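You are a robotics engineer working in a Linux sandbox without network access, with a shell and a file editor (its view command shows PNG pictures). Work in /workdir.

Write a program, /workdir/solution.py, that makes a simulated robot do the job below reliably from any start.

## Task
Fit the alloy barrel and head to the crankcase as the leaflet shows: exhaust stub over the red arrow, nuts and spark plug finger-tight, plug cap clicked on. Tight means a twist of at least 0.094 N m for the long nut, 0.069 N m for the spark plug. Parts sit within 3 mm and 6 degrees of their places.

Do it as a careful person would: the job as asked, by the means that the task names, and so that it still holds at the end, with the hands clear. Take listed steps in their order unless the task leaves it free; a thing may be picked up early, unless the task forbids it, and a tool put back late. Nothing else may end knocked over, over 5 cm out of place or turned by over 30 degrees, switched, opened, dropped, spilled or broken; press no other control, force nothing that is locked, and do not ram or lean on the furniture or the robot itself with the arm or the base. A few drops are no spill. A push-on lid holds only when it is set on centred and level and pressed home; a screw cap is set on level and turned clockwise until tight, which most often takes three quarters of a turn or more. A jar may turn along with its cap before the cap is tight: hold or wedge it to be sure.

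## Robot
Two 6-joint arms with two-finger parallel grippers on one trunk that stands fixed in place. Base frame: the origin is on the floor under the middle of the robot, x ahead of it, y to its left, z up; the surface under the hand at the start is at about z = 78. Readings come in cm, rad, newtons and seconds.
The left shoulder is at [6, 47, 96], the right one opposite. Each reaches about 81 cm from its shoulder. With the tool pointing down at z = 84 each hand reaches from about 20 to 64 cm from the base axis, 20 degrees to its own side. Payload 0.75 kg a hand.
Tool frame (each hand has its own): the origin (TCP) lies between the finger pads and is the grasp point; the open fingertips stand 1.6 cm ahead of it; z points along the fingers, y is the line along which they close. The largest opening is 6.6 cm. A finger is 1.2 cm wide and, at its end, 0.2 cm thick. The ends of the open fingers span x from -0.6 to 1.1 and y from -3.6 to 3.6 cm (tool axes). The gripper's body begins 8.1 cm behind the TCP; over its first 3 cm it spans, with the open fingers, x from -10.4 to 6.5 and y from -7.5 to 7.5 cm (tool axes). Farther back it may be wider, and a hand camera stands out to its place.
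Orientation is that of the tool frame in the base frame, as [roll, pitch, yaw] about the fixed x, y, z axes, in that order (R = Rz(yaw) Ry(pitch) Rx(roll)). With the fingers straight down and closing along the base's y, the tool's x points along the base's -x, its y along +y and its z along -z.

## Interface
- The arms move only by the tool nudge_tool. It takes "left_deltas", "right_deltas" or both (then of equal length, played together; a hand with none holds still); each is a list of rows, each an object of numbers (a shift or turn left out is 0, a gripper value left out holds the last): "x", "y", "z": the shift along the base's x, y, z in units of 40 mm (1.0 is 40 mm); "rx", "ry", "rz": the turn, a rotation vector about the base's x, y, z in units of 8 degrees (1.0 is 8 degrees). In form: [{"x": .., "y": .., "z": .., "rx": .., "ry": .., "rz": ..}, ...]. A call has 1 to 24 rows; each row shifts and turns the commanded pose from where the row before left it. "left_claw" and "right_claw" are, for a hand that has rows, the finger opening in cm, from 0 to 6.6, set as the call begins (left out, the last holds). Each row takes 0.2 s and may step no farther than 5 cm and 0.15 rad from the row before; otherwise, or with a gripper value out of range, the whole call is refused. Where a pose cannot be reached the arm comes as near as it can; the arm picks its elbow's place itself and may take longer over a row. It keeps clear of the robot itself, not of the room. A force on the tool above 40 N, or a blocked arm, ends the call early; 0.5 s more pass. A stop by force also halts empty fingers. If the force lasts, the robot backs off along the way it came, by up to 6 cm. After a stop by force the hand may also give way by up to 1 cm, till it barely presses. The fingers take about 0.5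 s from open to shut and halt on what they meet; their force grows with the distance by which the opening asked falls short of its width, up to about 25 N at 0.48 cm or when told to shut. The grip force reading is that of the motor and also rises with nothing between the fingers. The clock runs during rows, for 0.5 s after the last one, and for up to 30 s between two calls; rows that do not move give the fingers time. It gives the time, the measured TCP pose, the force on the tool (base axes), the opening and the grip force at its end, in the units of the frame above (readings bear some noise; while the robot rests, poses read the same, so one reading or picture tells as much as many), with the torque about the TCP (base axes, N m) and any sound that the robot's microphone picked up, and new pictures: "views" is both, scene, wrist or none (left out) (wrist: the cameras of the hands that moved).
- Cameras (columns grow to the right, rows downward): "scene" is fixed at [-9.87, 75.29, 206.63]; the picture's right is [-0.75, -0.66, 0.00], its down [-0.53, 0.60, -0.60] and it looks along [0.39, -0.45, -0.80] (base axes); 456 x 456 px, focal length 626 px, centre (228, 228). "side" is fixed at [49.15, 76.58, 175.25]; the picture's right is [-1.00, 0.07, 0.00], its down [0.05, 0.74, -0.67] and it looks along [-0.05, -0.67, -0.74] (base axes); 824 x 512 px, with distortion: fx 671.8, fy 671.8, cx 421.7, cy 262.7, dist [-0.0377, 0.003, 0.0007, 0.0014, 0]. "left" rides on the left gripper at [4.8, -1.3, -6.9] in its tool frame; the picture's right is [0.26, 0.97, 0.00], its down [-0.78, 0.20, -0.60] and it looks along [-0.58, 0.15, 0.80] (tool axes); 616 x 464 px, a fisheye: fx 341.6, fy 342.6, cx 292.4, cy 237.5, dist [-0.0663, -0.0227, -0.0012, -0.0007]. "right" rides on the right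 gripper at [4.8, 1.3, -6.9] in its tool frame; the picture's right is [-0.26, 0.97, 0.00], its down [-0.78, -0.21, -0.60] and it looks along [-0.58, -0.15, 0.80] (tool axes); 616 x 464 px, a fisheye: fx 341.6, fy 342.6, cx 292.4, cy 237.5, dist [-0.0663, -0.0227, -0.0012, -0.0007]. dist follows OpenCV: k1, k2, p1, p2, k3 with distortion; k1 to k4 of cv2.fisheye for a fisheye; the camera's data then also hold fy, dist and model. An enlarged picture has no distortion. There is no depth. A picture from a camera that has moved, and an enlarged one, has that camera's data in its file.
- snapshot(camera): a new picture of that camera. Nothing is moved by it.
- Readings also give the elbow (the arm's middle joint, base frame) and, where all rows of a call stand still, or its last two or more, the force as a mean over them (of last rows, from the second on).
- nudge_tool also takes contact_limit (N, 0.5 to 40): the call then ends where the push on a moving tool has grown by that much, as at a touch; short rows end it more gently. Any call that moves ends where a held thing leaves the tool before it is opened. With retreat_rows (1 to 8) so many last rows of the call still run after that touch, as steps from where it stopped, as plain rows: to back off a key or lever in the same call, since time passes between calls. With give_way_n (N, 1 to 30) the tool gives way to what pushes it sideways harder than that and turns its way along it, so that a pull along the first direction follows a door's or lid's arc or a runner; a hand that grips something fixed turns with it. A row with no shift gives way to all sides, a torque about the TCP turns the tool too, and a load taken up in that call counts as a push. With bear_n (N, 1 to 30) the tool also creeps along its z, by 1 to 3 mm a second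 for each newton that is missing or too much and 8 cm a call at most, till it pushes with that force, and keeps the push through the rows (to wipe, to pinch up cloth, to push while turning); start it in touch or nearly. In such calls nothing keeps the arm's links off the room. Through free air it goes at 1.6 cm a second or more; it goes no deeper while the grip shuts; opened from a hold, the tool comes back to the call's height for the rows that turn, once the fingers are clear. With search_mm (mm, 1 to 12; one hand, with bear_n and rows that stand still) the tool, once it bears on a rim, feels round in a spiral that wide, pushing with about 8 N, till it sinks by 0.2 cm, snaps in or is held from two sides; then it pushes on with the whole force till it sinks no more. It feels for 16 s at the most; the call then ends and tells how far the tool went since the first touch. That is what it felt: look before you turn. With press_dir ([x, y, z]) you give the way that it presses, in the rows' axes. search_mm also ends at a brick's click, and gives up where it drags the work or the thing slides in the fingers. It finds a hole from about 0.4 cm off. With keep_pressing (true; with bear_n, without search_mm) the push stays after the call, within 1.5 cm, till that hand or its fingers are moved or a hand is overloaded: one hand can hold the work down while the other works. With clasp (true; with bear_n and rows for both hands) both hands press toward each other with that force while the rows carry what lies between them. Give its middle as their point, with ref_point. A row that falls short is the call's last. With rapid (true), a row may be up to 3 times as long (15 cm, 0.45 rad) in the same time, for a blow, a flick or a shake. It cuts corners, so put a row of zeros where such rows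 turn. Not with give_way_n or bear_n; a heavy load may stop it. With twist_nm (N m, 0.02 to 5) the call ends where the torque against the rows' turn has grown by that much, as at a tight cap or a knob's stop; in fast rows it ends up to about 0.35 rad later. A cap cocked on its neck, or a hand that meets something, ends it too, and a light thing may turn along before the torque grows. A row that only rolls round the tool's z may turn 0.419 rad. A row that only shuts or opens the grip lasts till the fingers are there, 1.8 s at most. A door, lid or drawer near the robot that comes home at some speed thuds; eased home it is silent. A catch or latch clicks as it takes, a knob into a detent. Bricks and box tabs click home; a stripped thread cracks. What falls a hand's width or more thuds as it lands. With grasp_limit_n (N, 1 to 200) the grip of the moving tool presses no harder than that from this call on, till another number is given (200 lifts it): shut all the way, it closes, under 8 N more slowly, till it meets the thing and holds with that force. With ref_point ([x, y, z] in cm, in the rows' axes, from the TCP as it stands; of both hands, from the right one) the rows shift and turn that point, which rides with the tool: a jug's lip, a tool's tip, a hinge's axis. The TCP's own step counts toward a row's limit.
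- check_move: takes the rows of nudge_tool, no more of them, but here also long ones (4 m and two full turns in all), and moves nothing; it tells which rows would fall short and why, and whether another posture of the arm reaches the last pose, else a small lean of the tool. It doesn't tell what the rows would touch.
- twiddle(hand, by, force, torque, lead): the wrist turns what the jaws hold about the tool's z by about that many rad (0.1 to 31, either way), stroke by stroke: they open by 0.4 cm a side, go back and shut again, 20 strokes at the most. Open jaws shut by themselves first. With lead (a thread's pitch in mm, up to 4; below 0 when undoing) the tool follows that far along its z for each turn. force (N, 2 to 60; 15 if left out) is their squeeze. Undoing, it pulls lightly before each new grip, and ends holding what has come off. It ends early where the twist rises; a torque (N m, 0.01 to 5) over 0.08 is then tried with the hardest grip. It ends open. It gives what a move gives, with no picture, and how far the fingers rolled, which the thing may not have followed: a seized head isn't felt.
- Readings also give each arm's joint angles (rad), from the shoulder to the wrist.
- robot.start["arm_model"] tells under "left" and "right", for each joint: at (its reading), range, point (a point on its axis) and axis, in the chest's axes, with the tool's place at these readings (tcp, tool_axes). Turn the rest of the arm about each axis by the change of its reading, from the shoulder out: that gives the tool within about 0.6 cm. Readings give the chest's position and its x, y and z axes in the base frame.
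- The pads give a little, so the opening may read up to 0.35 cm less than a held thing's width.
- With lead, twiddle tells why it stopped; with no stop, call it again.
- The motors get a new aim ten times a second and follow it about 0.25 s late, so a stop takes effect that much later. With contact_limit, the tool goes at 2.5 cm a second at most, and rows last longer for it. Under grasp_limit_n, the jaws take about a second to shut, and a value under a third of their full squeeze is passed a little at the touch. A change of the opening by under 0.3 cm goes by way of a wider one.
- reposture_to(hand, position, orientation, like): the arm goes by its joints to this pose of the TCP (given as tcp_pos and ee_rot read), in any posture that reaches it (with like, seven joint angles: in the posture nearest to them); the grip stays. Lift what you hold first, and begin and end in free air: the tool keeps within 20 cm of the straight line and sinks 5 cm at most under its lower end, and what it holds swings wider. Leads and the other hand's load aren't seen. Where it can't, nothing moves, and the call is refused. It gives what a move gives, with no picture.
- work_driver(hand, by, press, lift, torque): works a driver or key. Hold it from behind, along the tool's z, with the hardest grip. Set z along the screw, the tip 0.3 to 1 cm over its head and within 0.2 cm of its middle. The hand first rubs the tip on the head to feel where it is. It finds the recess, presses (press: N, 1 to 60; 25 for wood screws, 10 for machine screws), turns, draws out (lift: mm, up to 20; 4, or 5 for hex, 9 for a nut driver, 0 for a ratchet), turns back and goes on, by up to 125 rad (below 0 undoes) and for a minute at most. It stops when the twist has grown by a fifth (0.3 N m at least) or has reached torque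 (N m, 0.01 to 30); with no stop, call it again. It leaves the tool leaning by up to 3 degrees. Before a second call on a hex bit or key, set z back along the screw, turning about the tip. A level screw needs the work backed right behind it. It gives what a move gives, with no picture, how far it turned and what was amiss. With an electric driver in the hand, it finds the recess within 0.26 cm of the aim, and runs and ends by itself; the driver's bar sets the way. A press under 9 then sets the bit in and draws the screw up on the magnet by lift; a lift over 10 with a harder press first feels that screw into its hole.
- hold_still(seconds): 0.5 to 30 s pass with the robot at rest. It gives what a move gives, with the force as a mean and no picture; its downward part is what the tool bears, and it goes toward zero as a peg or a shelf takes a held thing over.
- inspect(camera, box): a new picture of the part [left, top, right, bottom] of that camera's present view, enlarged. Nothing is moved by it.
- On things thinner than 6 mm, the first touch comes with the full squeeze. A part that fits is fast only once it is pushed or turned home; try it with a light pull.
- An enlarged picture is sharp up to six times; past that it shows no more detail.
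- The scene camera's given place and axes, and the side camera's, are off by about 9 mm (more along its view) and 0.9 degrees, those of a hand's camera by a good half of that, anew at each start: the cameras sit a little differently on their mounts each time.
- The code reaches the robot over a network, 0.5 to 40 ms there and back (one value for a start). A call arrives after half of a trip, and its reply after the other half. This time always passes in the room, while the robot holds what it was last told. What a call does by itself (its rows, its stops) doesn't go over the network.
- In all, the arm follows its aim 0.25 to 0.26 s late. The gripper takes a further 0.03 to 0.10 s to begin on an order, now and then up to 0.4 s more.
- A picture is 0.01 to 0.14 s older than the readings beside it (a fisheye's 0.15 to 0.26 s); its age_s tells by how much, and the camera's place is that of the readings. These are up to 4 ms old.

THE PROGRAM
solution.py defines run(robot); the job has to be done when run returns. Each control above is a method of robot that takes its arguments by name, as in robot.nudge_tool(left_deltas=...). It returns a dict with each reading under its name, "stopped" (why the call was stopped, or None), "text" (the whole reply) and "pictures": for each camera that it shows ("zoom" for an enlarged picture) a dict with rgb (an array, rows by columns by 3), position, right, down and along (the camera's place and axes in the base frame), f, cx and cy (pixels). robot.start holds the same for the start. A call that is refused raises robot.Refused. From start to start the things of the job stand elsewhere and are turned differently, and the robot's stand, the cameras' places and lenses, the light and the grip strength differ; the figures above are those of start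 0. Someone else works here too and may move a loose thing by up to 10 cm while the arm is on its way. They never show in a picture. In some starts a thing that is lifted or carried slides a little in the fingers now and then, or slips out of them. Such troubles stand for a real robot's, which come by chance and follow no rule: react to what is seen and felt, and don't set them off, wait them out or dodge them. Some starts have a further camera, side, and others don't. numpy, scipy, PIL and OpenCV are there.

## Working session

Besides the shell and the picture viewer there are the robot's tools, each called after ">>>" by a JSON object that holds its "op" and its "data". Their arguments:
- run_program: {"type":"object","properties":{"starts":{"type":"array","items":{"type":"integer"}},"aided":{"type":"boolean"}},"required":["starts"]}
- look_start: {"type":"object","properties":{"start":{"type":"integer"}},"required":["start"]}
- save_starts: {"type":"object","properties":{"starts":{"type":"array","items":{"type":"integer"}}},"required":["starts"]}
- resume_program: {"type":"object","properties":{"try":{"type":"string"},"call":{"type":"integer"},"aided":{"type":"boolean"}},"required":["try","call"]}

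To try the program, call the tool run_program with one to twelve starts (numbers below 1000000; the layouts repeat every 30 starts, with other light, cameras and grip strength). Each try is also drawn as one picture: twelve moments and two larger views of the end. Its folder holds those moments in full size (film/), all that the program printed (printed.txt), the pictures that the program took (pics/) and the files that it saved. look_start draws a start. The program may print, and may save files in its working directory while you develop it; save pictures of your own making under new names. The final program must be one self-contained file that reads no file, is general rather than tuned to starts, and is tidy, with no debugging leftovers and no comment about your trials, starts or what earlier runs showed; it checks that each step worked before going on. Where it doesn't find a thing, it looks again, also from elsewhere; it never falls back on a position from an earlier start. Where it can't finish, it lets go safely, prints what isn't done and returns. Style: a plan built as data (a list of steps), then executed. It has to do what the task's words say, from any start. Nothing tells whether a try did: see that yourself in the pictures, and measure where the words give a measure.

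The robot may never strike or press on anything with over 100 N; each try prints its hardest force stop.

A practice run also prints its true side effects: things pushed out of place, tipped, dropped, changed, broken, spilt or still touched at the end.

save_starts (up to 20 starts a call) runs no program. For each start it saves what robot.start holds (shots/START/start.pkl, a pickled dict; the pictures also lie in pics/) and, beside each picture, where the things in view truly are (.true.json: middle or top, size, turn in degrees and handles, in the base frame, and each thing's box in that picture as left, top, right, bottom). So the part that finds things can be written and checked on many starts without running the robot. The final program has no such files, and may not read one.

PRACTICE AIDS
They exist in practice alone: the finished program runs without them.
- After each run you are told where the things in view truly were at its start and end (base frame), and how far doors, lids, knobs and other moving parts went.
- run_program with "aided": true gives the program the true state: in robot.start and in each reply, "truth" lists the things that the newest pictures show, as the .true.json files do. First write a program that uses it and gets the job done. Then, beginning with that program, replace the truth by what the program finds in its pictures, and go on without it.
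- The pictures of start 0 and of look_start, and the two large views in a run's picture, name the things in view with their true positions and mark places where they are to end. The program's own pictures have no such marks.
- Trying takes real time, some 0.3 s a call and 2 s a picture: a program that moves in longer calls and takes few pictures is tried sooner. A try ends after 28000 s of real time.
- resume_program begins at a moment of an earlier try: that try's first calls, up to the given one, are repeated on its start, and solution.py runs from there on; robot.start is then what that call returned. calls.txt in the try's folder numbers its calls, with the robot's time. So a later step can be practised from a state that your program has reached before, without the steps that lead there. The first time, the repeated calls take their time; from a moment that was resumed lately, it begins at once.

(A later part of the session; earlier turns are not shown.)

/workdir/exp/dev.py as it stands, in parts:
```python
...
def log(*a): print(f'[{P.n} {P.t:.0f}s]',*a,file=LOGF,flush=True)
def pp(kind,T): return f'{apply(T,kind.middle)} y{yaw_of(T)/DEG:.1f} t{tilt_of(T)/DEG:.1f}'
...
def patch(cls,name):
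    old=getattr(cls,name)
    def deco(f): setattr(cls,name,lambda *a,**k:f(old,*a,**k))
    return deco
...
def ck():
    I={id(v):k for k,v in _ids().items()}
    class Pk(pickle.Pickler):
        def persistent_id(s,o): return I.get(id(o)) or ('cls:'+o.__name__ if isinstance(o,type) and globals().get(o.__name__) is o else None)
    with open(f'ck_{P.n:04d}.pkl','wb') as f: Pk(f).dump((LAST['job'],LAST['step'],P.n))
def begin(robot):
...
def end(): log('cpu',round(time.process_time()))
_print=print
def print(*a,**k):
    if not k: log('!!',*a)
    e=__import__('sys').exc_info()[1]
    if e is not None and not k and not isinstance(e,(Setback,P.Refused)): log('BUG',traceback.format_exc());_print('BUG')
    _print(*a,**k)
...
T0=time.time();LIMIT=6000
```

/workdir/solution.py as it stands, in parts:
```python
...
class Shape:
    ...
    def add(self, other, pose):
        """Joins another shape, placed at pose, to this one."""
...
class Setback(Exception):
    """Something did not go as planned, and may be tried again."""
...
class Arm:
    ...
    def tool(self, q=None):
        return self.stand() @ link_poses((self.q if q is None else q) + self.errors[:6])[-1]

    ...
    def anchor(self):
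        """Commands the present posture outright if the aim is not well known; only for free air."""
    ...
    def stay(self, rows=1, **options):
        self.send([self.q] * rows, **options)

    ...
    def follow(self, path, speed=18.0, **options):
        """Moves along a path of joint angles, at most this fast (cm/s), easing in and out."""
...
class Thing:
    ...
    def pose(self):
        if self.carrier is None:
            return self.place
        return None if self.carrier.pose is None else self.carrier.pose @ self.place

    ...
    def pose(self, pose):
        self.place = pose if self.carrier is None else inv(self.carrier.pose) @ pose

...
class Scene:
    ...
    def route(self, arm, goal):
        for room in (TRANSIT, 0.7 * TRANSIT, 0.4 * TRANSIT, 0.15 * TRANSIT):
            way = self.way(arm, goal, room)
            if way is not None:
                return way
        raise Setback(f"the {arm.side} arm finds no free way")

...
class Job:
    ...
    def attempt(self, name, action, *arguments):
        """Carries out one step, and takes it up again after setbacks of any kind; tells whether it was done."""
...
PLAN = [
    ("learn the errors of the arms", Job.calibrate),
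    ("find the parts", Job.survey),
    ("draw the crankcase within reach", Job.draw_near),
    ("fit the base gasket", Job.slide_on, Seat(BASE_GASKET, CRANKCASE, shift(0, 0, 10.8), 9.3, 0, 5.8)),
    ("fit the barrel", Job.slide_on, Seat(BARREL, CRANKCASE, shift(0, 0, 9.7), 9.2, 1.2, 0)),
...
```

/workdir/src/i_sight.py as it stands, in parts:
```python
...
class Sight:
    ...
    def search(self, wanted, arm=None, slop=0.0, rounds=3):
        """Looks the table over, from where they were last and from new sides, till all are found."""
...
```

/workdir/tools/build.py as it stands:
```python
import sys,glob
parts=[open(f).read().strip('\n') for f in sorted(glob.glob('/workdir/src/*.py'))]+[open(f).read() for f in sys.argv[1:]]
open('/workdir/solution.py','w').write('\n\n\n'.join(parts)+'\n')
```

View /workdir/pics/m.png

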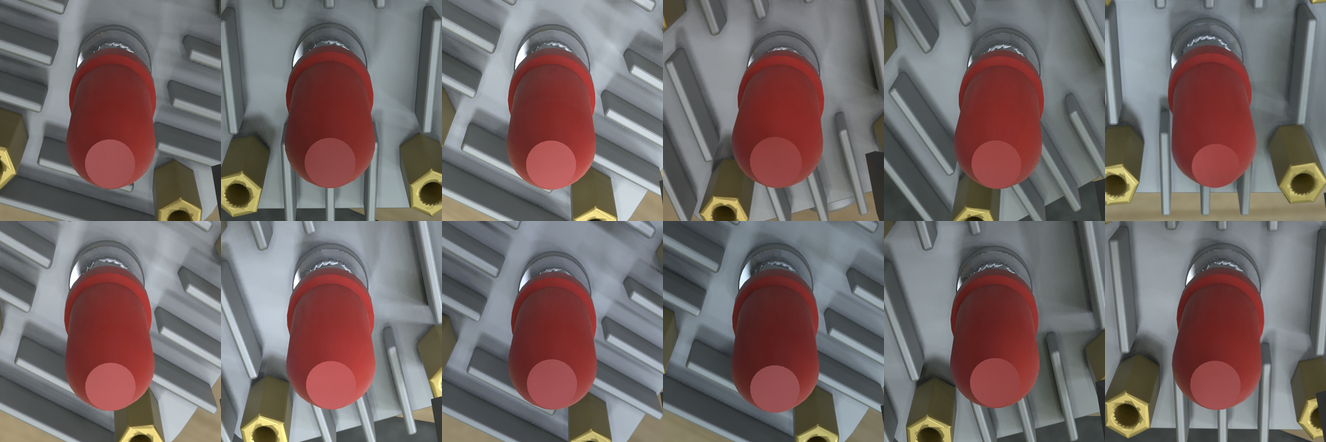

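```bash
cd /workdir; cat > /tmp/b.py <<'E'
import glob,re,collections
C=collections.Counter();n=0
for f in sorted(glob.glob('runs/04[1567]_*/log.txt')+glob.glob('runs/050*/log.txt')+glob.glob('runs/037*/log.txt')):
    L=open(f).read().split('\n');n+=1
    for i,l in enumerate(L):
        if '!! Setback' in l and ('slipped out' in l or 'left the tool' in l):
            p=next(x for x in L[i::-1] if 'PICK' in x);k=re.search(r'PICK \w+ ([a-z ]+) \[',p)[1];C[k]+=1
            if k in('alloy barrel','cylinder head'):
                g=[x for x in L[:i] if k in x and 'true' in x][-1];a=[x for x in L[i:] if k in x and 'true' in x][:1]
                print(f[5:17],k,l.split(':')[1][:40],g.split('|')[1],'->',a and a[0].split('|')[1])
print(n,C)
E
python3 /tmp/b.py; cat exp/r2.py; sed -n '/^def recognise/,/^def /p' src/h_recognise.py; sed -n '/^def barrel_shape/,/^def nut_shape/p' src/d_shapes.py
```

```text
037_start362 cylinder head  the right arm was stopped in row 7 (rig  true [32.1, -22.9, 80.7] y158.0 t0 z[79.2, 82.2]  ->  true [32.0, -23.0, 80.7] y158.0 t0 z[79.2, 82.2]
037_start362 cylinder head  the right arm was stopped in row 8 (rig  true [47.8, -68.8, 84.1] y60.0 t1 z[82.5, 85.7] w5.89 ->  true [48.6, -67.1, 79.5] y61.0 t0 z[78.0, 81.0]
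037_start369 alloy barrel  the right arm was stopped in row 10 (ri  true [66.3, -19.3, 87.0] y-68.0 t16 z[80.9, 93.2] w3.64 ->  true [50.3, -35.0, 82.2] y-90.0 t4 z[77.6, 86.9]
037_start387 alloy barrel  the alloy barrel slipped out of the fin  true [48.4, -43.5, 82.0] y75.0 t0 z[78.0, 86.0]  ->  true [46.9, -47.6, 82.0] y101.0 t0 z[78.0, 86.0]
037_start387 alloy barrel  the right arm was stopped in row 2 (rig  true [48.4, -43.5, 82.0] y75.0 t0 z[78.0, 86.0]  ->  true [46.9, -47.6, 82.0] y101.0 t0 z[78.0, 86.0]
041_start403 cylinder head  the right arm was stopped in row 6 (rig  true [42.9, -19.3, 103.6] y15.0 t3 z[101.6, 105.5] w5.88 ->  true [-108.8, -168.1, 1.5] y-146.0 t0 z[0.0, 3.0]
041_start414 cylinder head  the right arm was stopped in row 7 (rig  true [38.1, -34.3, 80.7] y-158.0 t0 z[79.2, 82.2]  ->  true [37.9, -34.3, 80.7] y-158.0 t0 z[79.2, 82.2]
045_start429 alloy barrel  the right arm was stopped in row 7 (rig  true [64.6, -18.5, 82.7] y-69.0 t17 z[76.5, 88.9]  ->  true [65.6, -21.2, 82.0] y-54.0 t0 z[78.0, 86.0]
045_start429 cylinder head  the right arm was stopped in row 9 (rig  true [38.7, -22.8, 85.5] y103.0 t1 z[83.9, 87.0] w5.85 ->  true [41.6, -30.7, 80.3] y117.0 t8 z[77.7, 82.8]
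045_start431 alloy barrel  the right arm was stopped in row 8 (rig  true [56.7, -28.6, 83.2] y0.0 t0 z[79.2, 87.2]  ->  true [56.1, -28.1, 83.2] y3.0 t0 z[79.2, 87.2]
045_start431 alloy barrel  the right arm was stopped in row 8 (rig  true [56.1, -28.1, 83.2] y3.0 t0 z[79.2, 87.2]  ->  true [52.2, -28.1, 83.2] y5.0 t0 z[79.2, 87.2]
046_start457 cylinder head  the right arm was stopped in row 24 (ri  true [47.6, -68.8, 84.1] y-120.0 t1 z[82.5, 85.6] w5.84 ->  true [46.0, -23.3, 100.6] y-70.0 t23 z[96.9, 104.3] 
046_start472 alloy barrel  the right arm was stopped in row 2 (rig  true [59.0, -34.9, 82.9] y-44.0 t26 z[75.7, 90.1]  ->  true [59.5, -36.2, 82.7] y-34.0 t20 z[76.2, 89.3]
047_start469 alloy barrel  the right arm was stopped in row 8 (rig  true [58.7, -29.7, 83.2] y85.0 t0 z[79.2, 87.2]  ->  true [58.4, -29.6, 83.2] y86.0 t0 z[79.2, 87.2]
047_start476 cylinder head  the right arm was stopped in row 14 (ri  true [53.0, -60.2, 89.4] y75.0 t2 z[87.7, 91.2] w5.85 ->  true [39.7, -33.4, 81.1] y164.0 t17 z[77.6, 84.5]
047_start493 alloy barrel  the alloy barrel slipped out of the fin  true [59.2, -15.8, 83.2] y126.0 t0 z[79.2, 87.2]  ->  true [55.9, -19.0, 83.2] y129.0 t0 z[79.2, 87.2]
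047_start493 alloy barrel  the right arm was stopped in row 1 (rig  true [59.2, -15.8, 83.2] y126.0 t0 z[79.2, 87.2]  ->  true [55.9, -19.0, 83.2] y129.0 t0 z[79.2, 87.2]
050_start481 alloy barrel  the right arm was stopped in row 8 (rig  true [44.7, -49.6, 82.0] y121.0 t0 z[78.0, 86.0]  ->  true [42.8, -47.2, 82.0] y110.0 t0 z[78.0, 86.0]
050_start481 cylinder head  the right arm was stopped in row 7 (rig  true [53.0, -63.9, 79.5] y60.0 t0 z[78.0, 81.0]  ->  true [52.7, -63.8, 79.5] y60.0 t0 z[78.0, 81.0]
70 Counter({'long nut': 19, 'copper head gasket': 16, 'alloy barrel': 11, 'crankcase': 11, 'base gasket': 8, 'cylinder head': 8, 'plug cap': 1})
ATTEMPTS=8
def probe(job,seat,twirl,limit):
    arm,opening=job.right,twirl.width+1;rise=seat.kind.height-twirl.height+CLEAR;base=job.base_of(seat)
    def grasp(lift,tool):
        place=base.pose@seat.pose@shift(0,0,twirl.height+lift);return frame(place[:3,3],-place[:3,2],tool[:3,0])@inv(SPINDLE)
    def yaw():
        arm.look(apply(base.pose@seat.pose,seat.kind.skin),6);return tru(seat.kind,base.pose@seat.pose).split(']')[1][:8]
    arm.jaws(opening);job.scene.go(arm,arm.solve(grasp(rise,arm.leaning(job.scene.engine.middle(),0,-.3)),.05));y0=yaw()
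    arm.poise(grasp(rise-CLEAR+1,arm.tool()),.15,PAD);arm.sink(grasp(0,arm.tool())[2,3]);arm.settle(grasp(0,arm.tool()),.1,PAD,4);arm.jaws(0)
    sp=link_poses(arm.aim)[-1]@SPINDLE;rec=[];a=0;l0=arm.lead()[5]
    for k in range(50):
        a+=.008 if arm.torque[2]>.1 else .02
        arm.command([joints_for(sp@turn(EZ*a)@inv(SPINDLE))]);rec.append(f'{arm.torque[2]}/{(arm.lead()[5]-l0)*1000:.0f}')
        if arm.torque[2]>=limit: break
    w=arm.opening;arm.jaws(opening);arm.lift(rise,5.);log('PROBE',seat.kind.name,y0,yaw(),len(rec),'w',w,' '.join(rec[-7:]))
def run(robot):
    job,step=begin(robot)
    try:
        if step>=19 or steps(job,step,19):
            if step<19 and round(job.robot.start['right_tcp_pos'][0]*100)%2:
                for s in NUT_SEATS: probe(job,s,PLAN[11][3],.17)
            if steps(job,max(step,19),21):
                if round(job.robot.start['right_tcp_pos'][0]*100)%2: probe(job,PLUG_SEAT,PLAN[20][3],.15)
                steps(job,max(step,21),len(PLAN))
    except Exception: log(traceback.format_exc());_print(traceback.format_exc()[-600:])
    end()
def recognise(view, kind, point, levels, slop, screens, leaning=False):
    """The best fit of a kind of thing near the line of sight to a point; slop (cm) is how far off
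    the camera's pose may put it."""
    pixel, tried = view.project(point), []
    for level, guess in itertools.product(levels, guesses(kind, leaning)):
        anchor = apply(guess, EZ * PLATE_TOP if kind is CRANKCASE else kind.middle)
        pose = shift(view.on_level(pixel, level + anchor[2])[0] - anchor) @ guess
        tried.append(slide_onto(view, kind.shape, pose, 0.6 * kind.size, 0.05 + 0.035 * kind.size,
                                True, screens))
    widths = 0.2 + 0.06 * kind.size, 0.1 + 0.02 * kind.size
    fits = [polish(view, kind, pose, resting_doubt(kind, pose, slop, not leaning), widths, screens, leaning)
            for pose, _ in sorted(tried, key=lambda entry: -entry[1])[:4 + 2 * len(levels)]]
    return max(fits, key=lambda fit: worth(fit) + 0.5 * np.clip(
        gaps_to(screens, apply(fit.pose, kind.skin)).min() + 0.15 + slop, -0.4, 0))


def stub_sign(view, pose, screens):
def barrel_shape():
    shape = plate(4.67, 1.55, 7.67, 8.0, bore=2.06)
    for z in 2.87 + 0.718 * np.arange(7):
        shape.add(Shape(0.6).loop(rectangle(4.68, 4.68, 1.55), z + 0.08), np.eye(4))
        shape.prism(rectangle(4.68, 4.68, 1.55, steps=3), z - 0.08, z + 0.08)
    flange = rectangle(3.95, 3.95, 1.1, steps=3)
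    shape.loop(flange, 1.38).prism(flange, 1.38, 2.02).prism(ring(3.3, 8), 2, 7.7)
    return shape.prism(ring(2.4, 12), 0, 1.4).add(stub_shape(), np.eye(4))


def head_shape():
    shape = plate(4.695, 1.6, 0, 1.147).loop(rectangle(4.695, 4.695, 1.6), 0)
    shape.cone(1.066, 1.147, 1.066, 1.784).circle(1.066, 1.784).circle(0.53, 1.784)
    fins = [(x, side * 3.145, 1.425) for x in (-1.295, 0, 1.295) for side in (1, -1)]
    fins += [(side * x, 0, half) for x, half in ((2.8, 1.49), (4.347, 3.285)) for side in (1, -1)]
    for x, y, half in fins:
        outline = rectangle(0.116, half, centre=(x, y))
        shape.loop(outline, 2.94).prism(outline, 1.147, 2.94)
    return shape


def nut_shape():
```

```bash
cd /workdir; sed -i 's/job\.robot\.start/robot.start/g' exp/r2.py; python3 tools/build.py exp/dev.py exp/r2.py; ls fix.py 2>/dev/null
```

```text
(no output)
```

>>> {"op": "run_program", "data": {"starts": [571,572,574,575,576,584,592,594,596,588,580,589], "aided": true}}

```text
start 571: the program ran to its end; ended at 1860 s after 1425 calls; force stops 0; side effects: none; picture: runs/054_start571/film.png
truly, at the start (base frame, cm): crankcase middle [55.9, -4.4, 89.2], turned 12.0 degrees; base gasket middle [41.2, 16.5, 80.1], turned -84.0 degrees; alloy barrel middle [55.2, -21.7, 83.2], turned 0.0 degrees; copper head gasket middle [55.0, 16.0, 80.0], turned -98.0 degrees; cylinder head middle [40.3, -30.5, 80.7], turned 53.0 degrees; long nut middle [40.4, 25.1, 80.7], turned -127.0 degrees; long nut middle [39.6, -19.5, 80.7], turned -128.0 degrees; long nut middle [33.7, 24.7, 78.6], turned -127.0 degrees; long nut middle [38.8, 5.7, 80.7], turned -169.0 degrees; spark plug middle [42.6, 33.9, 81.2], turned 73.0 degrees; plug cap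 middle [33.9, 33.2, 79.0], turned 50.0 degrees; engine parts board middle [49.0, -1.0, 79.3], turned -90.0 degrees
truly, at the end (base frame, cm): crankcase middle [45.0, -23.5, 89.2], turned -34.0 degrees; base gasket middle [44.9, -23.5, 90.1], turned -124.0 degrees; alloy barrel middle [44.6, -24.1, 92.9], turned -34.0 degrees; copper head gasket middle [45.0, -23.5, 97.0], turned -34.0 degrees; cylinder head middle [44.9, -23.5, 98.5], turned 146.0 degrees; long nut middle [45.7, -27.4, 99.7], turned -41.0 degrees; long nut middle [48.8, -22.7, 99.7], turned -42.0 degrees; long nut middle [44.2, -19.6, 99.7], turned -49.0 degrees; long nut middle [41.1, -24.3, 99.7], turned 86.0 degrees; spark plug middle [44.9, -23.5, 100.8], turned 159.0 degrees; plug cap middle [44.9, -23.5, 103.3], turned -147.0 degrees; vice jaw middle [32.0, -64.0, 85.0], slid to 0.0 (shut 0.0, open 8.0); vice screw bar middle [24.5, -64.0, 82.6], turned to 0.0 degrees (shut 0.0, open 200.0)
truly, parts that move: vice jaw slides from 0 (shut) to 80 (open) mm: 0 at the start, 0 to 0 on the way, 0 at the end; vice screw bar turns from 0 (shut) to 200 (open) degrees: 0 at the start, 0 to 0 on the way, 0 at the end; top spares chest drawer slides from 0 (shut) to 315 (open) mm: 0 at the start, 0 to 0 on the way, 0 at the end; parts scale tare button slides from 0 (shut) to 2 (open) mm: -0 at the start, -0 to -0 on the way, -0 at the end
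Setback in 'fit the barrel': the alloy barrel is not where it was
DONE
DONE
DONE

start 572: the program ran to its end; ended at 1778 s after 1328 calls; force stops 0; side effects: none; picture: runs/054_start572/film.png
truly, at the start (base frame, cm): crankcase middle [56.3, -11.2, 89.1], turned 93.0 degrees; base gasket middle [36.2, 11.5, 80.1], turned -84.0 degrees; alloy barrel middle [56.7, -27.3, 83.2], turned 92.0 degrees; copper head gasket middle [50.0, 11.0, 80.0], turned -98.0 degrees; cylinder head middle [32.3, -22.7, 80.7], turned 158.0 degrees; long nut middle [54.5, 27.9, 79.5], turned 27.0 degrees; long nut middle [28.7, -0.5, 79.5], turned 78.0 degrees; long nut middle [50.1, 19.5, 80.7], turned 16.0 degrees; long nut middle [44.7, -8.9, 80.7], turned -1.0 degrees; spark plug middle [40.2, 27.6, 81.2], turned 57.0 degrees; plug cap middle [33.5, 27.8, 80.5], turned -50.0 degrees; engine parts board middle [44.0, -6.0, 79.3], turned -90.0 degrees
truly, at the end (base frame, cm): crankcase middle [44.4, -20.7, 89.2], turned 163.0 degrees; base gasket middle [44.2, -20.7, 90.1], turned -107.0 degrees; alloy barrel middle [44.5, -20.1, 92.9], turned 163.0 degrees; copper head gasket middle [44.3, -20.7, 97.0], turned -107.0 degrees; cylinder head middle [44.3, -20.8, 98.5], turned 163.0 degrees; long nut middle [42.5, -17.2, 99.7], turned -31.0 degrees; long nut middle [47.8, -18.9, 99.7], turned 14.0 degrees; long nut middle [46.2, -24.2, 99.7], turned 27.0 degrees; long nut middle [40.9, -22.6, 99.7], turned -73.0 degrees; spark plug middle [44.3, -20.8, 100.8], turned -168.0 degrees; plug cap middle [44.3, -20.8, 103.3], turned 173.0 degrees
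truly, parts that move: vice jaw slides from 0 (shut) to 80 (open) mm: 0 at the start, 0 to 0 on the way, 0 at the end; vice screw bar turns from 0 (shut) to 200 (open) degrees: 0 at the start, 0 to 0 on the way, 0 at the end; parts scale tare button slides from 0 (shut) to 2 (open) mm: -0 at the start, -0 to -0 on the way, -0 at the end; top spares chest drawer slides from 0 (shut) to 315 (open) mm: 0 at the start, 0 to 0 on the way, 0 at the end
DONE
DONE
DONE

start 574: the program ran to its end; ended at 1833 s after 1459 calls; force stops 0; side effects: none; picture: runs/054_start574/film.png
truly, at the start (base frame, cm): crankcase middle [56.3, 0.3, 89.2], turned 13.0 degrees; base gasket middle [41.2, 21.5, 80.1], turned -84.0 degrees; alloy barrel middle [58.2, -20.7, 83.2], turned 44.0 degrees; copper head gasket middle [55.0, 21.0, 80.0], turned -98.0 degrees; cylinder head middle [41.8, -16.0, 80.7], turned -85.0 degrees; long nut middle [56.3, 30.6, 80.7], turned 87.0 degrees; long nut middle [46.8, 35.2, 80.7], turned -37.0 degrees; long nut middle [32.4, 13.0, 79.5], turned 7.0 degrees; long nut middle [43.1, -7.4, 80.7], turned 167.0 degrees; spark plug middle [50.1, 39.2, 81.2], turned 6.0 degrees; plug cap middle [39.3, 9.9, 81.7], turned 36.0 degrees; engine parts board middle [49.0, 4.0, 79.3], turned -90.0 degrees
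truly, at the end (base frame, cm): crankcase middle [43.4, -21.3, 89.2], turned -9.0 degrees; base gasket middle [43.4, -21.2, 90.1], turned -9.0 degrees; alloy barrel middle [43.3, -21.9, 92.9], turned -9.0 degrees; copper head gasket middle [43.4, -21.2, 97.0], turned -9.0 degrees; cylinder head middle [43.4, -21.2, 98.5], turned -8.0 degrees; long nut middle [45.8, -24.5, 99.7], turned -37.0 degrees; long nut middle [41.1, -18.1, 99.7], turned -38.0 degrees; long nut middle [40.2, -23.6, 99.7], turned 83.0 degrees; long nut middle [46.6, -19.0, 99.7], turned 172.0 degrees; spark plug middle [43.4, -21.2, 100.8], turned 110.0 degrees; plug cap middle [43.4, -21.2, 103.3], turned -3.0 degrees; vice jaw middle [32.0, -59.0, 85.0], slid to 0.0 (shut 0.0, open 8.0); vice screw bar middle [24.5, -59.0, 82.6], turned to 0.0 degrees (shut 0.0, open 200.0)
truly, parts that move: vice jaw slides from 0 (shut) to 80 (open) mm: 0 at the start, 0 to 0 on the way, 0 at the end; vice screw bar turns from 0 (shut) to 200 (open) degrees: 0 at the start, 0 to 0 on the way, 0 at the end; top spares chest drawer slides from 0 (shut) to 315 (open) mm: 0 at the start, 0 to 0 on the way, 0 at the end; parts scale tare button slides from 0 (shut) to 2 (open) mm: -0 at the start, -0 to -0 on the way, -0 at the end
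DONE
DONE
DONE

start 575: the program ran to its end; ended at 1746 s after 1284 calls; force stops 0; side effects: none; picture: runs/054_start575/film.png
truly, at the start (base frame, cm): crankcase middle [49.0, -11.0, 89.2], turned -90.0 degrees; base gasket middle [36.2, 6.5, 80.1], turned -84.0 degrees; alloy barrel middle [60.3, -30.8, 82.6], turned -125.0 degrees; copper head gasket middle [50.0, 6.0, 80.0], turned -98.0 degrees; cylinder head middle [36.1, -28.9, 80.7], turned -108.0 degrees; long nut middle [38.8, -13.0, 80.7], turned -31.0 degrees; long nut middle [30.7, 22.6, 78.6], turned 64.0 degrees; long nut middle [37.6, -40.3, 80.7], turned 109.0 degrees; long nut middle [39.6, -6.1, 80.7], turned -166.0 degrees; spark plug middle [53.6, 21.5, 81.2], turned 66.0 degrees; plug cap middle [28.0, 6.2, 80.5], turned -114.0 degrees; engine parts board middle [44.0, -11.0, 79.3], turned -90.0 degrees; engine leaflet middle [69.0, 10.0, 91.3], turned -90.0 degrees
truly, at the end (base frame, cm): crankcase middle [43.7, -20.6, 89.2], turned -26.0 degrees; base gasket middle [43.7, -20.5, 90.1], turned -115.0 degrees; alloy barrel middle [43.4, -21.2, 92.9], turned -25.0 degrees; copper head gasket middle [43.7, -20.6, 97.0], turned 154.0 degrees; cylinder head middle [43.6, -20.6, 98.5], turned -26.0 degrees; long nut middle [39.9, -21.9, 99.7], turned 156.0 degrees; long nut middle [45.0, -24.4, 99.7], turned -87.0 degrees; long nut middle [47.4, -19.3, 99.7], turned 80.0 degrees; long nut middle [42.4, -16.9, 99.7], turned 85.0 degrees; spark plug middle [43.6, -20.6, 100.8], turned 62.0 degrees; plug cap middle [43.6, -20.6, 103.3], turned -22.0 degrees; engine parts board middle [44.0, -11.1, 79.3], turned -90.0 degrees
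truly, parts that move: vice jaw slides from 0 (shut) to 80 (open) mm: 0 at the start, 0 to 0 on the way, 0 at the end; vice screw bar turns from 0 (shut) to 200 (open) degrees: 0 at the start, 0 to 0 on the way, 0 at the end; top spares chest drawer slides from 0 (shut) to 315 (open) mm: 0 at the start, 0 to 0 on the way, 0 at the end; parts scale tare button slides from 0 (shut) to 2 (open) mm: -0 at the start, -0 to -0 on the way, -0 at the end
Setback in 'run a long nut down': the long nut has to be taken in another way
DONE
DONE
DONE

start 576: the program ran to its end; ended at 1881 s after 1444 calls; force stops 0; side effects: none; picture: runs/054_start576/film.png
truly, at the start (base frame, cm): crankcase middle [59.1, -6.8, 89.1], turned 176.0 degrees; base gasket middle [39.7, 20.2, 80.1], turned -84.0 degrees; alloy barrel middle [58.0, -25.2, 83.2], turned -159.0 degrees; copper head gasket middle [53.5, 19.7, 80.0], turned -98.0 degrees; cylinder head middle [38.5, -16.6, 80.7], turned -49.0 degrees; long nut middle [41.3, 4.2, 80.7], turned -35.0 degrees; long nut middle [43.6, -2.8, 80.7], turned -168.0 degrees; long nut middle [33.1, -1.6, 79.5], turned -101.0 degrees; long nut middle [42.6, -6.0, 80.7], turned 47.0 degrees; spark plug middle [45.5, 33.8, 82.4], turned -44.0 degrees; plug cap middle [56.2, 32.9, 81.7], turned -62.0 degrees; engine parts board middle [47.6, 2.7, 79.3], turned -90.0 degrees
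truly, at the end (base frame, cm): crankcase middle [43.2, -21.3, 89.2], turned 116.0 degrees; base gasket middle [43.2, -21.4, 90.1], turned -154.0 degrees; alloy barrel middle [43.8, -21.0, 92.9], turned 116.0 degrees; copper head gasket middle [43.1, -21.3, 97.0], turned -154.0 degrees; cylinder head middle [43.2, -21.4, 98.5], turned -64.0 degrees; long nut middle [44.6, -17.6, 99.7], turned -35.0 degrees; long nut middle [47.0, -22.6, 99.7], turned -179.0 degrees; long nut middle [39.5, -20.0, 99.7], turned -101.0 degrees; long nut middle [41.9, -25.0, 99.7], turned -64.0 degrees; spark plug middle [43.2, -21.4, 100.8], turned 54.0 degrees; plug cap middle [43.2, -21.4, 103.3], turned 81.0 degrees; vice jaw middle [32.0, -59.0, 85.0], slid to 0.0 (shut 0.0, open 8.0); vice screw bar middle [24.5, -59.0, 82.6], turned to 0.0 degrees (shut 0.0, open 200.0)
truly, parts that move: vice jaw slides from 0 (shut) to 80 (open) mm: 0 at the start, 0 to 0 on the way, 0 at the end; vice screw bar turns from 0 (shut) to 200 (open) degrees: 0 at the start, 0 to 0 on the way, 0 at the end
DONE
DONE
DONE

start 584: the program ran to its end; ended at 1866 s after 1446 calls; force stops 0; side effects: none; picture: runs/054_start584/film.png
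truly, at the start (base frame, cm): crankcase middle [61.8, -6.4, 89.2], turned -130.0 degrees; base gasket middle [41.2, 16.5, 80.1], turned -84.0 degrees; alloy barrel middle [62.7, -26.2, 83.2], turned 144.0 degrees; copper head gasket middle [55.0, 16.0, 80.0], turned -98.0 degrees; cylinder head middle [44.2, -27.7, 80.7], turned -103.0 degrees; long nut middle [37.4, 24.7, 80.7], turned 147.0 degrees; long nut middle [32.7, -5.7, 79.5], turned -141.0 degrees; long nut middle [33.4, 17.6, 79.5], turned -30.0 degrees; long nut middle [55.1, 6.2, 80.7], turned -23.0 degrees; spark plug middle [42.9, 31.7, 81.2], turned 84.0 degrees; plug cap middle [40.1, -0.5, 81.7], turned 16.0 degrees; engine parts board middle [49.0, -1.0, 79.3], turned -90.0 degrees; vice jaw middle [32.0, -64.0, 85.0], slid to 0.0 (shut 0.0, open 8.0); vice screw bar middle [24.5, -64.0, 82.6], turned to 0.0 degrees (shut 0.0, open 200.0)
truly, at the end (base frame, cm): crankcase middle [43.6, -23.2, 89.2], turned -101.0 degrees; base gasket middle [43.7, -23.2, 90.1], turned 80.0 degrees; alloy barrel middle [43.0, -23.1, 92.9], turned -102.0 degrees; copper head gasket middle [43.6, -23.4, 97.0], turned 169.0 degrees; cylinder head middle [43.6, -23.3, 98.5], turned -102.0 degrees; long nut middle [40.3, -25.4, 99.7], turned -99.0 degrees; long nut middle [45.8, -26.5, 99.7], turned 123.0 degrees; long nut middle [41.4, -19.9, 99.7], turned -125.0 degrees; long nut middle [46.9, -21.0, 99.7], turned 49.0 degrees; spark plug middle [43.6, -23.3, 100.8], turned 106.0 degrees; plug cap middle [43.6, -23.3, 103.3], turned -146.0 degrees; vice jaw middle [32.0, -64.0, 85.0], slid to 0.0 (shut 0.0, open 8.0); vice screw bar middle [24.5, -64.0, 82.6], turned to 0.0 degrees (shut 0.0, open 200.0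)
truly, parts that move: vice jaw slides from 0 (shut) to 80 (open) mm: 0 at the start, 0 to 0 on the way, 0 at the end; vice screw bar turns from 0 (shut) to 200 (open) degrees: 0 at the start, 0 to 0 on the way, 0 at the end; top spares chest drawer slides from 0 (shut) to 315 (open) mm: 0 at the start, 0 to 0 on the way, 0 at the end; parts scale tare button slides from 0 (shut) to 2 (open) mm: -0 at the start, -0 to -0 on the way, -0 at the end
DONE
DONE
DONE

start 592: the program ran to its end; ended at 1653 s after 1239 calls; force stops 0; side effects: none; picture: runs/054_start592/film.png
truly, at the start (base frame, cm): crankcase middle [48.4, -15.5, 89.2], turned 91.0 degrees; base gasket middle [36.2, 6.5, 80.1], turned -84.0 degrees; alloy barrel middle [59.0, -34.9, 82.9], turned -44.0 degrees; copper head gasket middle [50.0, 6.0, 80.0], turned -98.0 degrees; cylinder head middle [36.1, -37.6, 80.7], turned 88.0 degrees; long nut middle [27.9, 4.0, 79.5], turned -38.0 degrees; long nut middle [59.2, -22.7, 79.5], turned 136.0 degrees; long nut middle [29.8, -6.3, 79.5], turned 2.0 degrees; long nut middle [48.1, -5.3, 80.7], turned 12.0 degrees; spark plug middle [52.6, 24.8, 81.2], turned 95.0 degrees; plug cap middle [45.3, 22.9, 80.5], turned 55.0 degrees; engine parts board middle [44.0, -11.0, 79.3], turned -90.0 degrees; engine leaflet middle [68.7, 12.6, 91.3], turned -89.0 degrees
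truly, at the end (base frame, cm): crankcase middle [44.6, -22.8, 89.2], turned 109.0 degrees; base gasket middle [44.6, -22.8, 90.1], turned -161.0 degrees; alloy barrel middle [45.2, -22.6, 92.9], turned 109.0 degrees; copper head gasket middle [44.6, -22.7, 97.0], turned 109.0 degrees; cylinder head middle [44.5, -22.8, 98.5], turned 110.0 degrees; long nut middle [48.1, -24.5, 99.7], turned -99.0 degrees; long nut middle [42.9, -26.3, 99.7], turned -102.0 degrees; long nut middle [41.0, -21.0, 99.7], turned -43.0 degrees; long nut middle [46.3, -19.2, 99.7], turned -169.0 degrees; spark plug middle [44.5, -22.8, 100.8], turned -88.0 degrees; plug cap middle [44.5, -22.8, 103.3], turned -152.0 degrees; engine parts board middle [44.0, -11.0, 79.3], turned -90.0 degrees
truly, parts that move: vice jaw slides from 0 (shut) to 80 (open) mm: 0 at the start, 0 to 0 on the way, 0 at the end; vice screw bar turns from 0 (shut) to 200 (open) degrees: 0 at the start, 0 to 0 on the way, 0 at the end
Setback in 'fit the barrel': the right arm was stopped in row 2 (right hand): the held thing left the tool; the commanded pose is now the measured one
DONE
DONE
DONE

start 594: the program ran to its end; ended at 1717 s after 1375 calls; force stops 0; side effects: none; picture: runs/054_start594/film.png
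truly, at the start (base frame, cm): crankcase middle [59.5, -21.3, 88.9], turned -166.0 degrees; base gasket middle [36.2, 1.5, 80.1], turned -84.0 degrees; alloy barrel middle [57.5, -39.3, 83.2], turned 86.0 degrees; copper head gasket middle [50.0, 1.0, 80.0], turned -98.0 degrees; cylinder head middle [38.1, -34.3, 80.7], turned -158.0 degrees; long nut middle [43.9, 11.0, 80.7], turned 80.0 degrees; long nut middle [48.0, -41.6, 80.7], turned 164.0 degrees; long nut middle [32.2, -17.2, 80.7], turned -177.0 degrees; long nut middle [28.4, 6.8, 79.5], turned 34.0 degrees; spark plug middle [51.3, 19.6, 81.2], turned 129.0 degrees; plug cap middle [51.7, 10.9, 81.7], turned 168.0 degrees; engine parts board middle [44.0, -16.0, 79.3], turned -90.0 degrees; engine leaflet middle [68.6, 10.3, 91.3], turned -88.0 degrees
truly, at the end (base frame, cm): crankcase middle [47.4, -30.2, 89.2], turned 129.0 degrees; base gasket middle [47.3, -30.2, 90.1], turned -141.0 degrees; alloy barrel middle [47.9, -29.8, 92.9], turned 129.0 degrees; copper head gasket middle [47.4, -30.4, 97.0], turned -141.0 degrees; cylinder head middle [47.3, -30.3, 98.5], turned -51.0 degrees; long nut middle [47.8, -26.3, 99.7], turned -142.0 degrees; long nut middle [51.3, -30.6, 99.7], turned -125.0 degrees; long nut middle [43.4, -29.8, 99.7], turned 154.0 degrees; long nut middle [47.0, -34.2, 99.7], turned -130.0 degrees; spark plug middle [47.3, -30.3, 100.8], turned 37.0 degrees; plug cap middle [47.3, -30.3, 103.3], turned 145.0 degrees; engine parts board middle [43.9, -16.0, 79.3], turned -90.0 degrees
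truly, parts that move: vice jaw slides from 0 (shut) to 80 (open) mm: 0 at the start, 0 to 0 on the way, 0 at the end; vice screw bar turns from 0 (shut) to 200 (open) degrees: 0 at the start, 0 to 0 on the way, 0 at the end; top spares chest drawer slides from 0 (shut) to 315 (open) mm: 0 at the start, 0 to 0 on the way, 0 at the end; parts scale tare button slides from 0 (shut) to 2 (open) mm: -0 at the start, -0 to -0 on the way, -0 at the end
DONE
DONE
DONE

start 596: the program ran to its end; ended at 1796 s after 1392 calls; force stops 0; side effects: none; picture: runs/054_start596/film.png
truly, at the start (base frame, cm): crankcase middle [63.5, -3.3, 89.0], turned 35.0 degrees; base gasket middle [40.6, 20.1, 80.1], turned -83.0 degrees; alloy barrel middle [56.6, -25.9, 83.2], turned 100.0 degrees; copper head gasket middle [54.4, 19.7, 80.0], turned -97.0 degrees; cylinder head middle [38.2, -25.9, 80.7], turned 64.0 degrees; long nut middle [35.4, -4.0, 80.7], turned 115.0 degrees; long nut middle [32.3, 5.6, 79.5], turned -62.0 degrees; long nut middle [43.4, -14.1, 80.7], turned 85.0 degrees; long nut middle [37.6, -10.1, 80.7], turned -148.0 degrees; spark plug middle [56.8, 30.9, 82.4], turned -14.0 degrees; plug cap middle [40.3, 28.2, 81.7], turned 76.0 degrees; engine parts board middle [48.6, 2.7, 79.3], turned -89.0 degrees
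truly, at the end (base frame, cm): crankcase middle [43.0, -21.2, 89.2], turned -37.0 degrees; base gasket middle [42.9, -21.2, 90.1], turned -37.0 degrees; alloy barrel middle [42.6, -21.7, 92.9], turned -37.0 degrees; copper head gasket middle [43.1, -21.2, 97.0], turned -127.0 degrees; cylinder head middle [43.0, -21.2, 98.5], turned 143.0 degrees; long nut middle [42.5, -17.3, 99.7], turned 115.0 degrees; long nut middle [43.5, -25.1, 99.7], turned -153.0 degrees; long nut middle [46.9, -20.7, 99.7], turned 45.0 degrees; long nut middle [39.1, -21.7, 99.7], turned 118.0 degrees; spark plug middle [43.0, -21.2, 100.8], turned -69.0 degrees; plug cap middle [43.0, -21.2, 103.3], turned 36.0 degrees; vice jaw middle [32.0, -59.0, 85.0], slid to 0.0 (shut 0.0, open 8.0); vice screw bar middle [24.5, -59.0, 82.6], turned to 0.0 degrees (shut 0.0, open 200.0)
truly, parts that move: vice jaw slides from 0 (shut) to 80 (open) mm: 0 at the start, 0 to 0 on the way, 0 at the end; vice screw bar turns from 0 (shut) to 200 (open) degrees: 0 at the start, 0 to 0 on the way, 0 at the end
DONE
DONE
DONE

start 588: the program ran to its end; ended at 1765 s after 1373 calls; force stops 0; side effects: none; picture: runs/054_start588/film.png
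truly, at the start (base frame, cm): crankcase middle [49.0, -6.0, 89.2], turned -90.0 degrees; base gasket middle [36.2, 11.5, 80.1], turned -84.0 degrees; alloy barrel middle [52.1, -22.5, 83.2], turned 86.0 degrees; copper head gasket middle [50.0, 11.0, 80.0], turned -98.0 degrees; cylinder head middle [34.1, -22.5, 80.7], turned -177.0 degrees; long nut middle [58.9, -12.3, 79.5], turned 92.0 degrees; long nut middle [28.3, -1.2, 79.5], turned 116.0 degrees; long nut middle [29.7, -13.6, 79.5], turned -74.0 degrees; long nut middle [39.1, -5.7, 80.7], turned -171.0 degrees; spark plug middle [44.6, 22.9, 82.4], turned 151.0 degrees; plug cap middle [27.6, -4.9, 80.5], turned -178.0 degrees; engine parts board middle [44.0, -6.0, 79.3], turned -90.0 degrees; engine leaflet middle [67.6, 21.0, 91.3], turned -90.0 degrees
truly, at the end (base frame, cm): crankcase middle [45.7, -21.9, 89.2], turned -69.0 degrees; base gasket middle [45.7, -22.0, 90.1], turned -159.0 degrees; alloy barrel middle [45.1, -22.1, 92.9], turned -69.0 degrees; copper head gasket middle [45.7, -21.8, 97.0], turned -69.0 degrees; cylinder head middle [45.7, -21.9, 98.5], turned 111.0 degrees; long nut middle [47.3, -18.2, 99.7], turned 79.0 degrees; long nut middle [44.1, -25.5, 99.7], turned -38.0 degrees; long nut middle [42.1, -20.2, 99.7], turned -115.0 degrees; long nut middle [49.3, -23.5, 99.7], turned 8.0 degrees; spark plug middle [45.7, -21.9, 100.8], turned -70.0 degrees; plug cap middle [45.7, -21.9, 103.3], turned 142.0 degrees; vice jaw middle [26.9, -69.0, 85.0], slid to 0.0 (shut 0.0, open 8.0)
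truly, parts that move: vice jaw slides from 0 (shut) to 80 (open) mm: 0 at the start, 0 to 0 on the way, 0 at the end; vice screw bar turns from 0 (shut) to 200 (open) degrees: 0 at the start, 0 to 0 on the way, 0 at the end
DONE
DONE
DONE

start 580: the program ran to its end; ended at 1717 s after 1290 calls; force stops 0; side effects: none; picture: runs/054_start580/film.png
truly, at the start (base frame, cm): crankcase middle [54.0, -11.0, 89.2], turned -90.0 degrees; base gasket middle [41.2, 6.5, 80.1], turned -84.0 degrees; alloy barrel middle [60.4, -29.1, 83.2], turned -17.0 degrees; copper head gasket middle [55.0, 6.0, 80.0], turned -98.0 degrees; cylinder head middle [41.7, -39.4, 80.7], turned 175.0 degrees; long nut middle [32.9, -31.4, 79.5], turned 30.0 degrees; long nut middle [38.2, 23.3, 78.6], turned -33.0 degrees; long nut middle [63.5, -10.1, 79.5], turned 104.0 degrees; long nut middle [36.7, -5.4, 80.7], turned 108.0 degrees; spark plug middle [54.1, 20.0, 82.4], turned 2.0 degrees; plug cap middle [42.1, 20.4, 81.7], turned -9.0 degrees; engine parts board middle [49.0, -11.0, 79.3], turned -90.0 degrees
truly, at the end (base frame, cm): crankcase middle [46.5, -27.1, 89.2], turned -34.0 degrees; base gasket middle [46.4, -27.2, 90.1], turned -124.0 degrees; alloy barrel middle [46.1, -27.7, 92.9], turned -34.0 degrees; copper head gasket middle [46.5, -27.2, 97.0], turned 56.0 degrees; cylinder head middle [46.6, -27.2, 98.5], turned 146.0 degrees; long nut middle [50.4, -26.4, 99.7], turned -173.0 degrees; long nut middle [47.2, -31.0, 99.7], turned 132.0 degrees; long nut middle [45.7, -23.2, 99.7], turned -108.0 degrees; long nut middle [42.6, -27.9, 99.7], turned 29.0 degrees; spark plug middle [46.6, -27.2, 100.8], turned 54.0 degrees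; plug cap middle [46.6, -27.2, 103.3], turned 134.0 degrees
truly, parts that move: vice jaw slides from 0 (shut) to 80 (open) mm: 0 at the start, 0 to 0 on the way, 0 at the end; vice screw bar turns from 0 (shut) to 200 (open) degrees: 0 at the start, 0 to 0 on the way, 0 at the end; top spares chest drawer slides from 0 (shut) to 315 (open) mm: 0 at the start, 0 to 0 on the way, 0 at the end; parts scale tare button slides from 0 (shut) to 2 (open) mm: -0 at the start, -0 to -0 on the way, -0 at the end
Setback in 'draw the crankcase within reach': the right arm was stopped in row 8 (right hand): the held thing left the tool; the commanded pose is now the measured one
DONE
DONE
DONE

start 589: the program ran to its end; ended at 1780 s after 1376 calls; force stops 0; side effects: none; picture: runs/054_start589/film.png
truly, at the start (base frame, cm): crankcase middle [54.0, -1.0, 89.2], turned -90.0 degrees; base gasket middle [41.2, 16.5, 80.1], turned -84.0 degrees; alloy barrel middle [58.7, -29.7, 83.2], turned 85.0 degrees; copper head gasket middle [55.0, 16.0, 80.0], turned -98.0 degrees; cylinder head middle [37.8, -22.4, 80.7], turned 35.0 degrees; long nut middle [57.5, -10.9, 80.7], turned 132.0 degrees; long nut middle [34.7, -5.5, 79.5], turned 87.0 degrees; long nut middle [64.1, 0.6, 79.5], turned 125.0 degrees; long nut middle [33.8, 4.9, 78.7], turned 119.0 degrees; spark plug middle [50.7, 35.0, 81.2], turned -122.0 degrees; plug cap middle [35.8, 29.3, 81.7], turned -58.0 degrees; engine parts board middle [49.0, -1.0, 79.3], turned -90.0 degrees
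truly, at the end (base frame, cm): crankcase middle [44.9, -24.1, 89.2], turned -92.0 degrees; base gasket middle [44.9, -24.2, 90.1], turned 88.0 degrees; alloy barrel middle [44.3, -24.1, 92.9], turned -92.0 degrees; copper head gasket middle [45.0, -24.1, 97.0], turned -92.0 degrees; cylinder head middle [44.9, -24.1, 98.5], turned -92.0 degrees; long nut middle [42.2, -21.1, 99.7], turned -28.0 degrees; long nut middle [47.6, -27.0, 99.7], turned 9.0 degrees; long nut middle [42.0, -26.7, 99.7], turned 73.0 degrees; long nut middle [47.8, -21.4, 99.7], turned 148.0 degrees; spark plug middle [44.9, -24.1, 100.8], turned 42.0 degrees; plug cap middle [44.9, -24.1, 103.3], turned -135.0 degrees; vice jaw middle [32.0, -64.0, 85.0], slid to 0.0 (shut 0.0, open 8.0); vice screw bar middle [24.5, -64.0, 82.6], turned to 0.0 degrees (shut 0.0, open 200.0)
truly, parts that move: vice jaw slides from 0 (shut) to 80 (open) mm: 0 at the start, 0 to 0 on the way, 0 at the end; vice screw bar turns from 0 (shut) to 200 (open) degrees: 0 at the start, 0 to 0 on the way, 0 at the end; top spares chest drawer slides from 0 (shut) to 315 (open) mm: 0 at the start, 0 to 0 on the way, 0 at the end
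DONE
DONE
DONE
```

```bash
cd /workdir; grep -h PROBE runs/054*/log.txt | sed -E 's/^\[[0-9]+ [0-9]+s\] PROBE //' | cut -c1-120; grep -c BUG runs/054*/log.txt | grep -v ":0"; grep -h "^.* cpu [0-9]*$" runs/054*/log.txt | grep -v STEP | tr '\n' ' '
```

```text
long nut  y-101.0  y-101.0 4 w 1.21 -0.02/2 0.05/12 0.12/21 0.22/26
long nut  y-179.0  y-179.0 21 w 1.22 -0.06/-4 -0.04/2 -0.01/5 0.15/17 0.15/18 0.16/22 0.22/24
long nut  y-64.0   y-64.0  25 w 1.22 -0.09/-1 -0.06/-2 0.0/-6 0.03/9 0.06/10 0.11/16 0.18/17
long nut  y-35.0   y-35.0  2 w 1.22 0.11/20 0.19/26
spark plug  y54.0 t  y54.0 t 2 w 1.49 0.12/20 0.21/28
long nut  y123.0   y123.0  16 w 1.23 -0.09/2 -0.02/3 0.01/8 0.05/19 0.11/20 0.15/21 0.17/21
long nut  y-125.0  y-125.0 22 w 1.23 -0.09/-8 -0.08/-2 -0.01/-0 0.05/7 0.03/7 0.12/18 0.19/22
long nut  y49.0 t  y49.0 t 2 w 1.39 0.16/19 0.17/19
long nut  y-99.0   y-99.0  1 w 1.25 0.22/20
spark plug  y106.0   y106.0  3 w 1.47 0.04/13 0.09/19 0.17/27
long nut  y7.0 t0  y8.0 t0 12 w 1.22 -0.11/3 -0.07/-3 -0.08/4 -0.04/5 -0.04/4 0.06/15 0.19/28
long nut  y-116.0  y-115.0 15 w 1.21 -0.08/-5 -0.05/1 -0.05/2 0.03/6 0.03/13 0.11/18 0.21/24
long nut  y79.0 t  y78.0 t 3 w 1.22 0.08/9 0.16/22 0.19/27
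long nut  y-38.0   y-38.0  1 w 1.22 0.18/18
spark plug  y-70.0   y-70.0  1 w 1.48 0.18/19
long nut  y154.0   y154.0  2 w 1.39 0.16/19 0.2/25
long nut  y-125.0  y-125.0 14 w 1.19 -0.05/-5 -0.07/1 -0.02/-2 0.0/8 0.0/9 0.08/16 0.2/27
long nut  y-130.0  y-130.0 18 w 1.22 -0.07/-4 -0.07/-5 -0.05/3 0.0/2 0.03/12 0.09/14 0.18/27
long nut  y-142.0  y-143.0 3 w 1.39 0.16/20 0.15/21 0.19/18
spark plug  y37.0 t  y37.0 t 2 w 1.47 0.06/11 0.15/24
[1425 1860s] cpu 75 [1328 1778s] cpu 72 [1459 1833s] cpu 76 [1284 1746s] cpu 81 [1444 1881s] cpu 89 [1290 1717s] cpu 75 [1446 1866s] cpu 72 [1373 1765s] cpu 70 [1376 1780s] cpu 68 [1239 1653s] cpu 79 [1375 1717s] cpu 65 [1392 1796s] cpu 67 
```

```bash
cd /workdir; cat > exp/r3.py <<'E'
ATTEMPTS=4
DROPPED=set()
@patch(Scene,'travel')
def _(old,s,arm,goal):
    th=arm.held
    if th and th is not s.engine and id(th) not in DROPPED and P.start['t']==0 and RNG.random()<(0.3 if th.kind.radius>2 else 0.5):
        DROPPED.add(id(th));arm.anchor()
        c=np.array([arm.q]+list(s.route(arm,goal)))
        dense=np.concatenate([np.linspace(a,b,int(np.abs(b-a).max()/.05)+1,endpoint=False) for a,b in zip(c,c[1:])]+[c[-1:]])
        arm.follow(dense[1:max(2,int(RNG.uniform(0.15,1.05)*len(dense)))],12.)
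        log(' DROP',th.kind.name,pp(th.kind,arm.tool()@arm.grip),'engine',s.engine.pose[:2,3])
        arm.stay(3,claw=arm.opening+1.6);arm.stay(3,claw=0)
        raise Setback('d')
    return old(s,arm,goal)
_p2=print
def print(*a,**k):
    if a and str(a[0]).startswith('Setback'):
        log('!!',*a);e=__import__('sys').exc_info()[1]
        if not isinstance(e,(Setback,P.Refused)): log('BUG',traceback.format_exc());_print('BUG')
    else: _p2(*a,**k)
def run(robot):
    global RNG
    RNG=np.random.default_rng(int(robot.start['right_tcp_pos'][0]*1000))
    job,step=begin(robot)
    try:
        for i in range(step,len(PLAN)):
            if 11<=i<=18 or i==20: continue
            LAST['step']=i;ck();log('STEP',i,PLAN[i][0])
            if not job.attempt(*PLAN[i]):
                _print('FAILED',i,PLAN[i][0]);log('FAILED',i)
                if not 7<=i<=10: break
            if time.time()-T0>4500: _print('TIME',i);break
    except Exception: log(traceback.format_exc());_print(traceback.format_exc()[-600:])
    end()
E
python3 tools/build.py exp/dev.py exp/r3.py; python3 -c "import ast;ast.parse(open('solution.py').read())"
```

```text
(no output)
```

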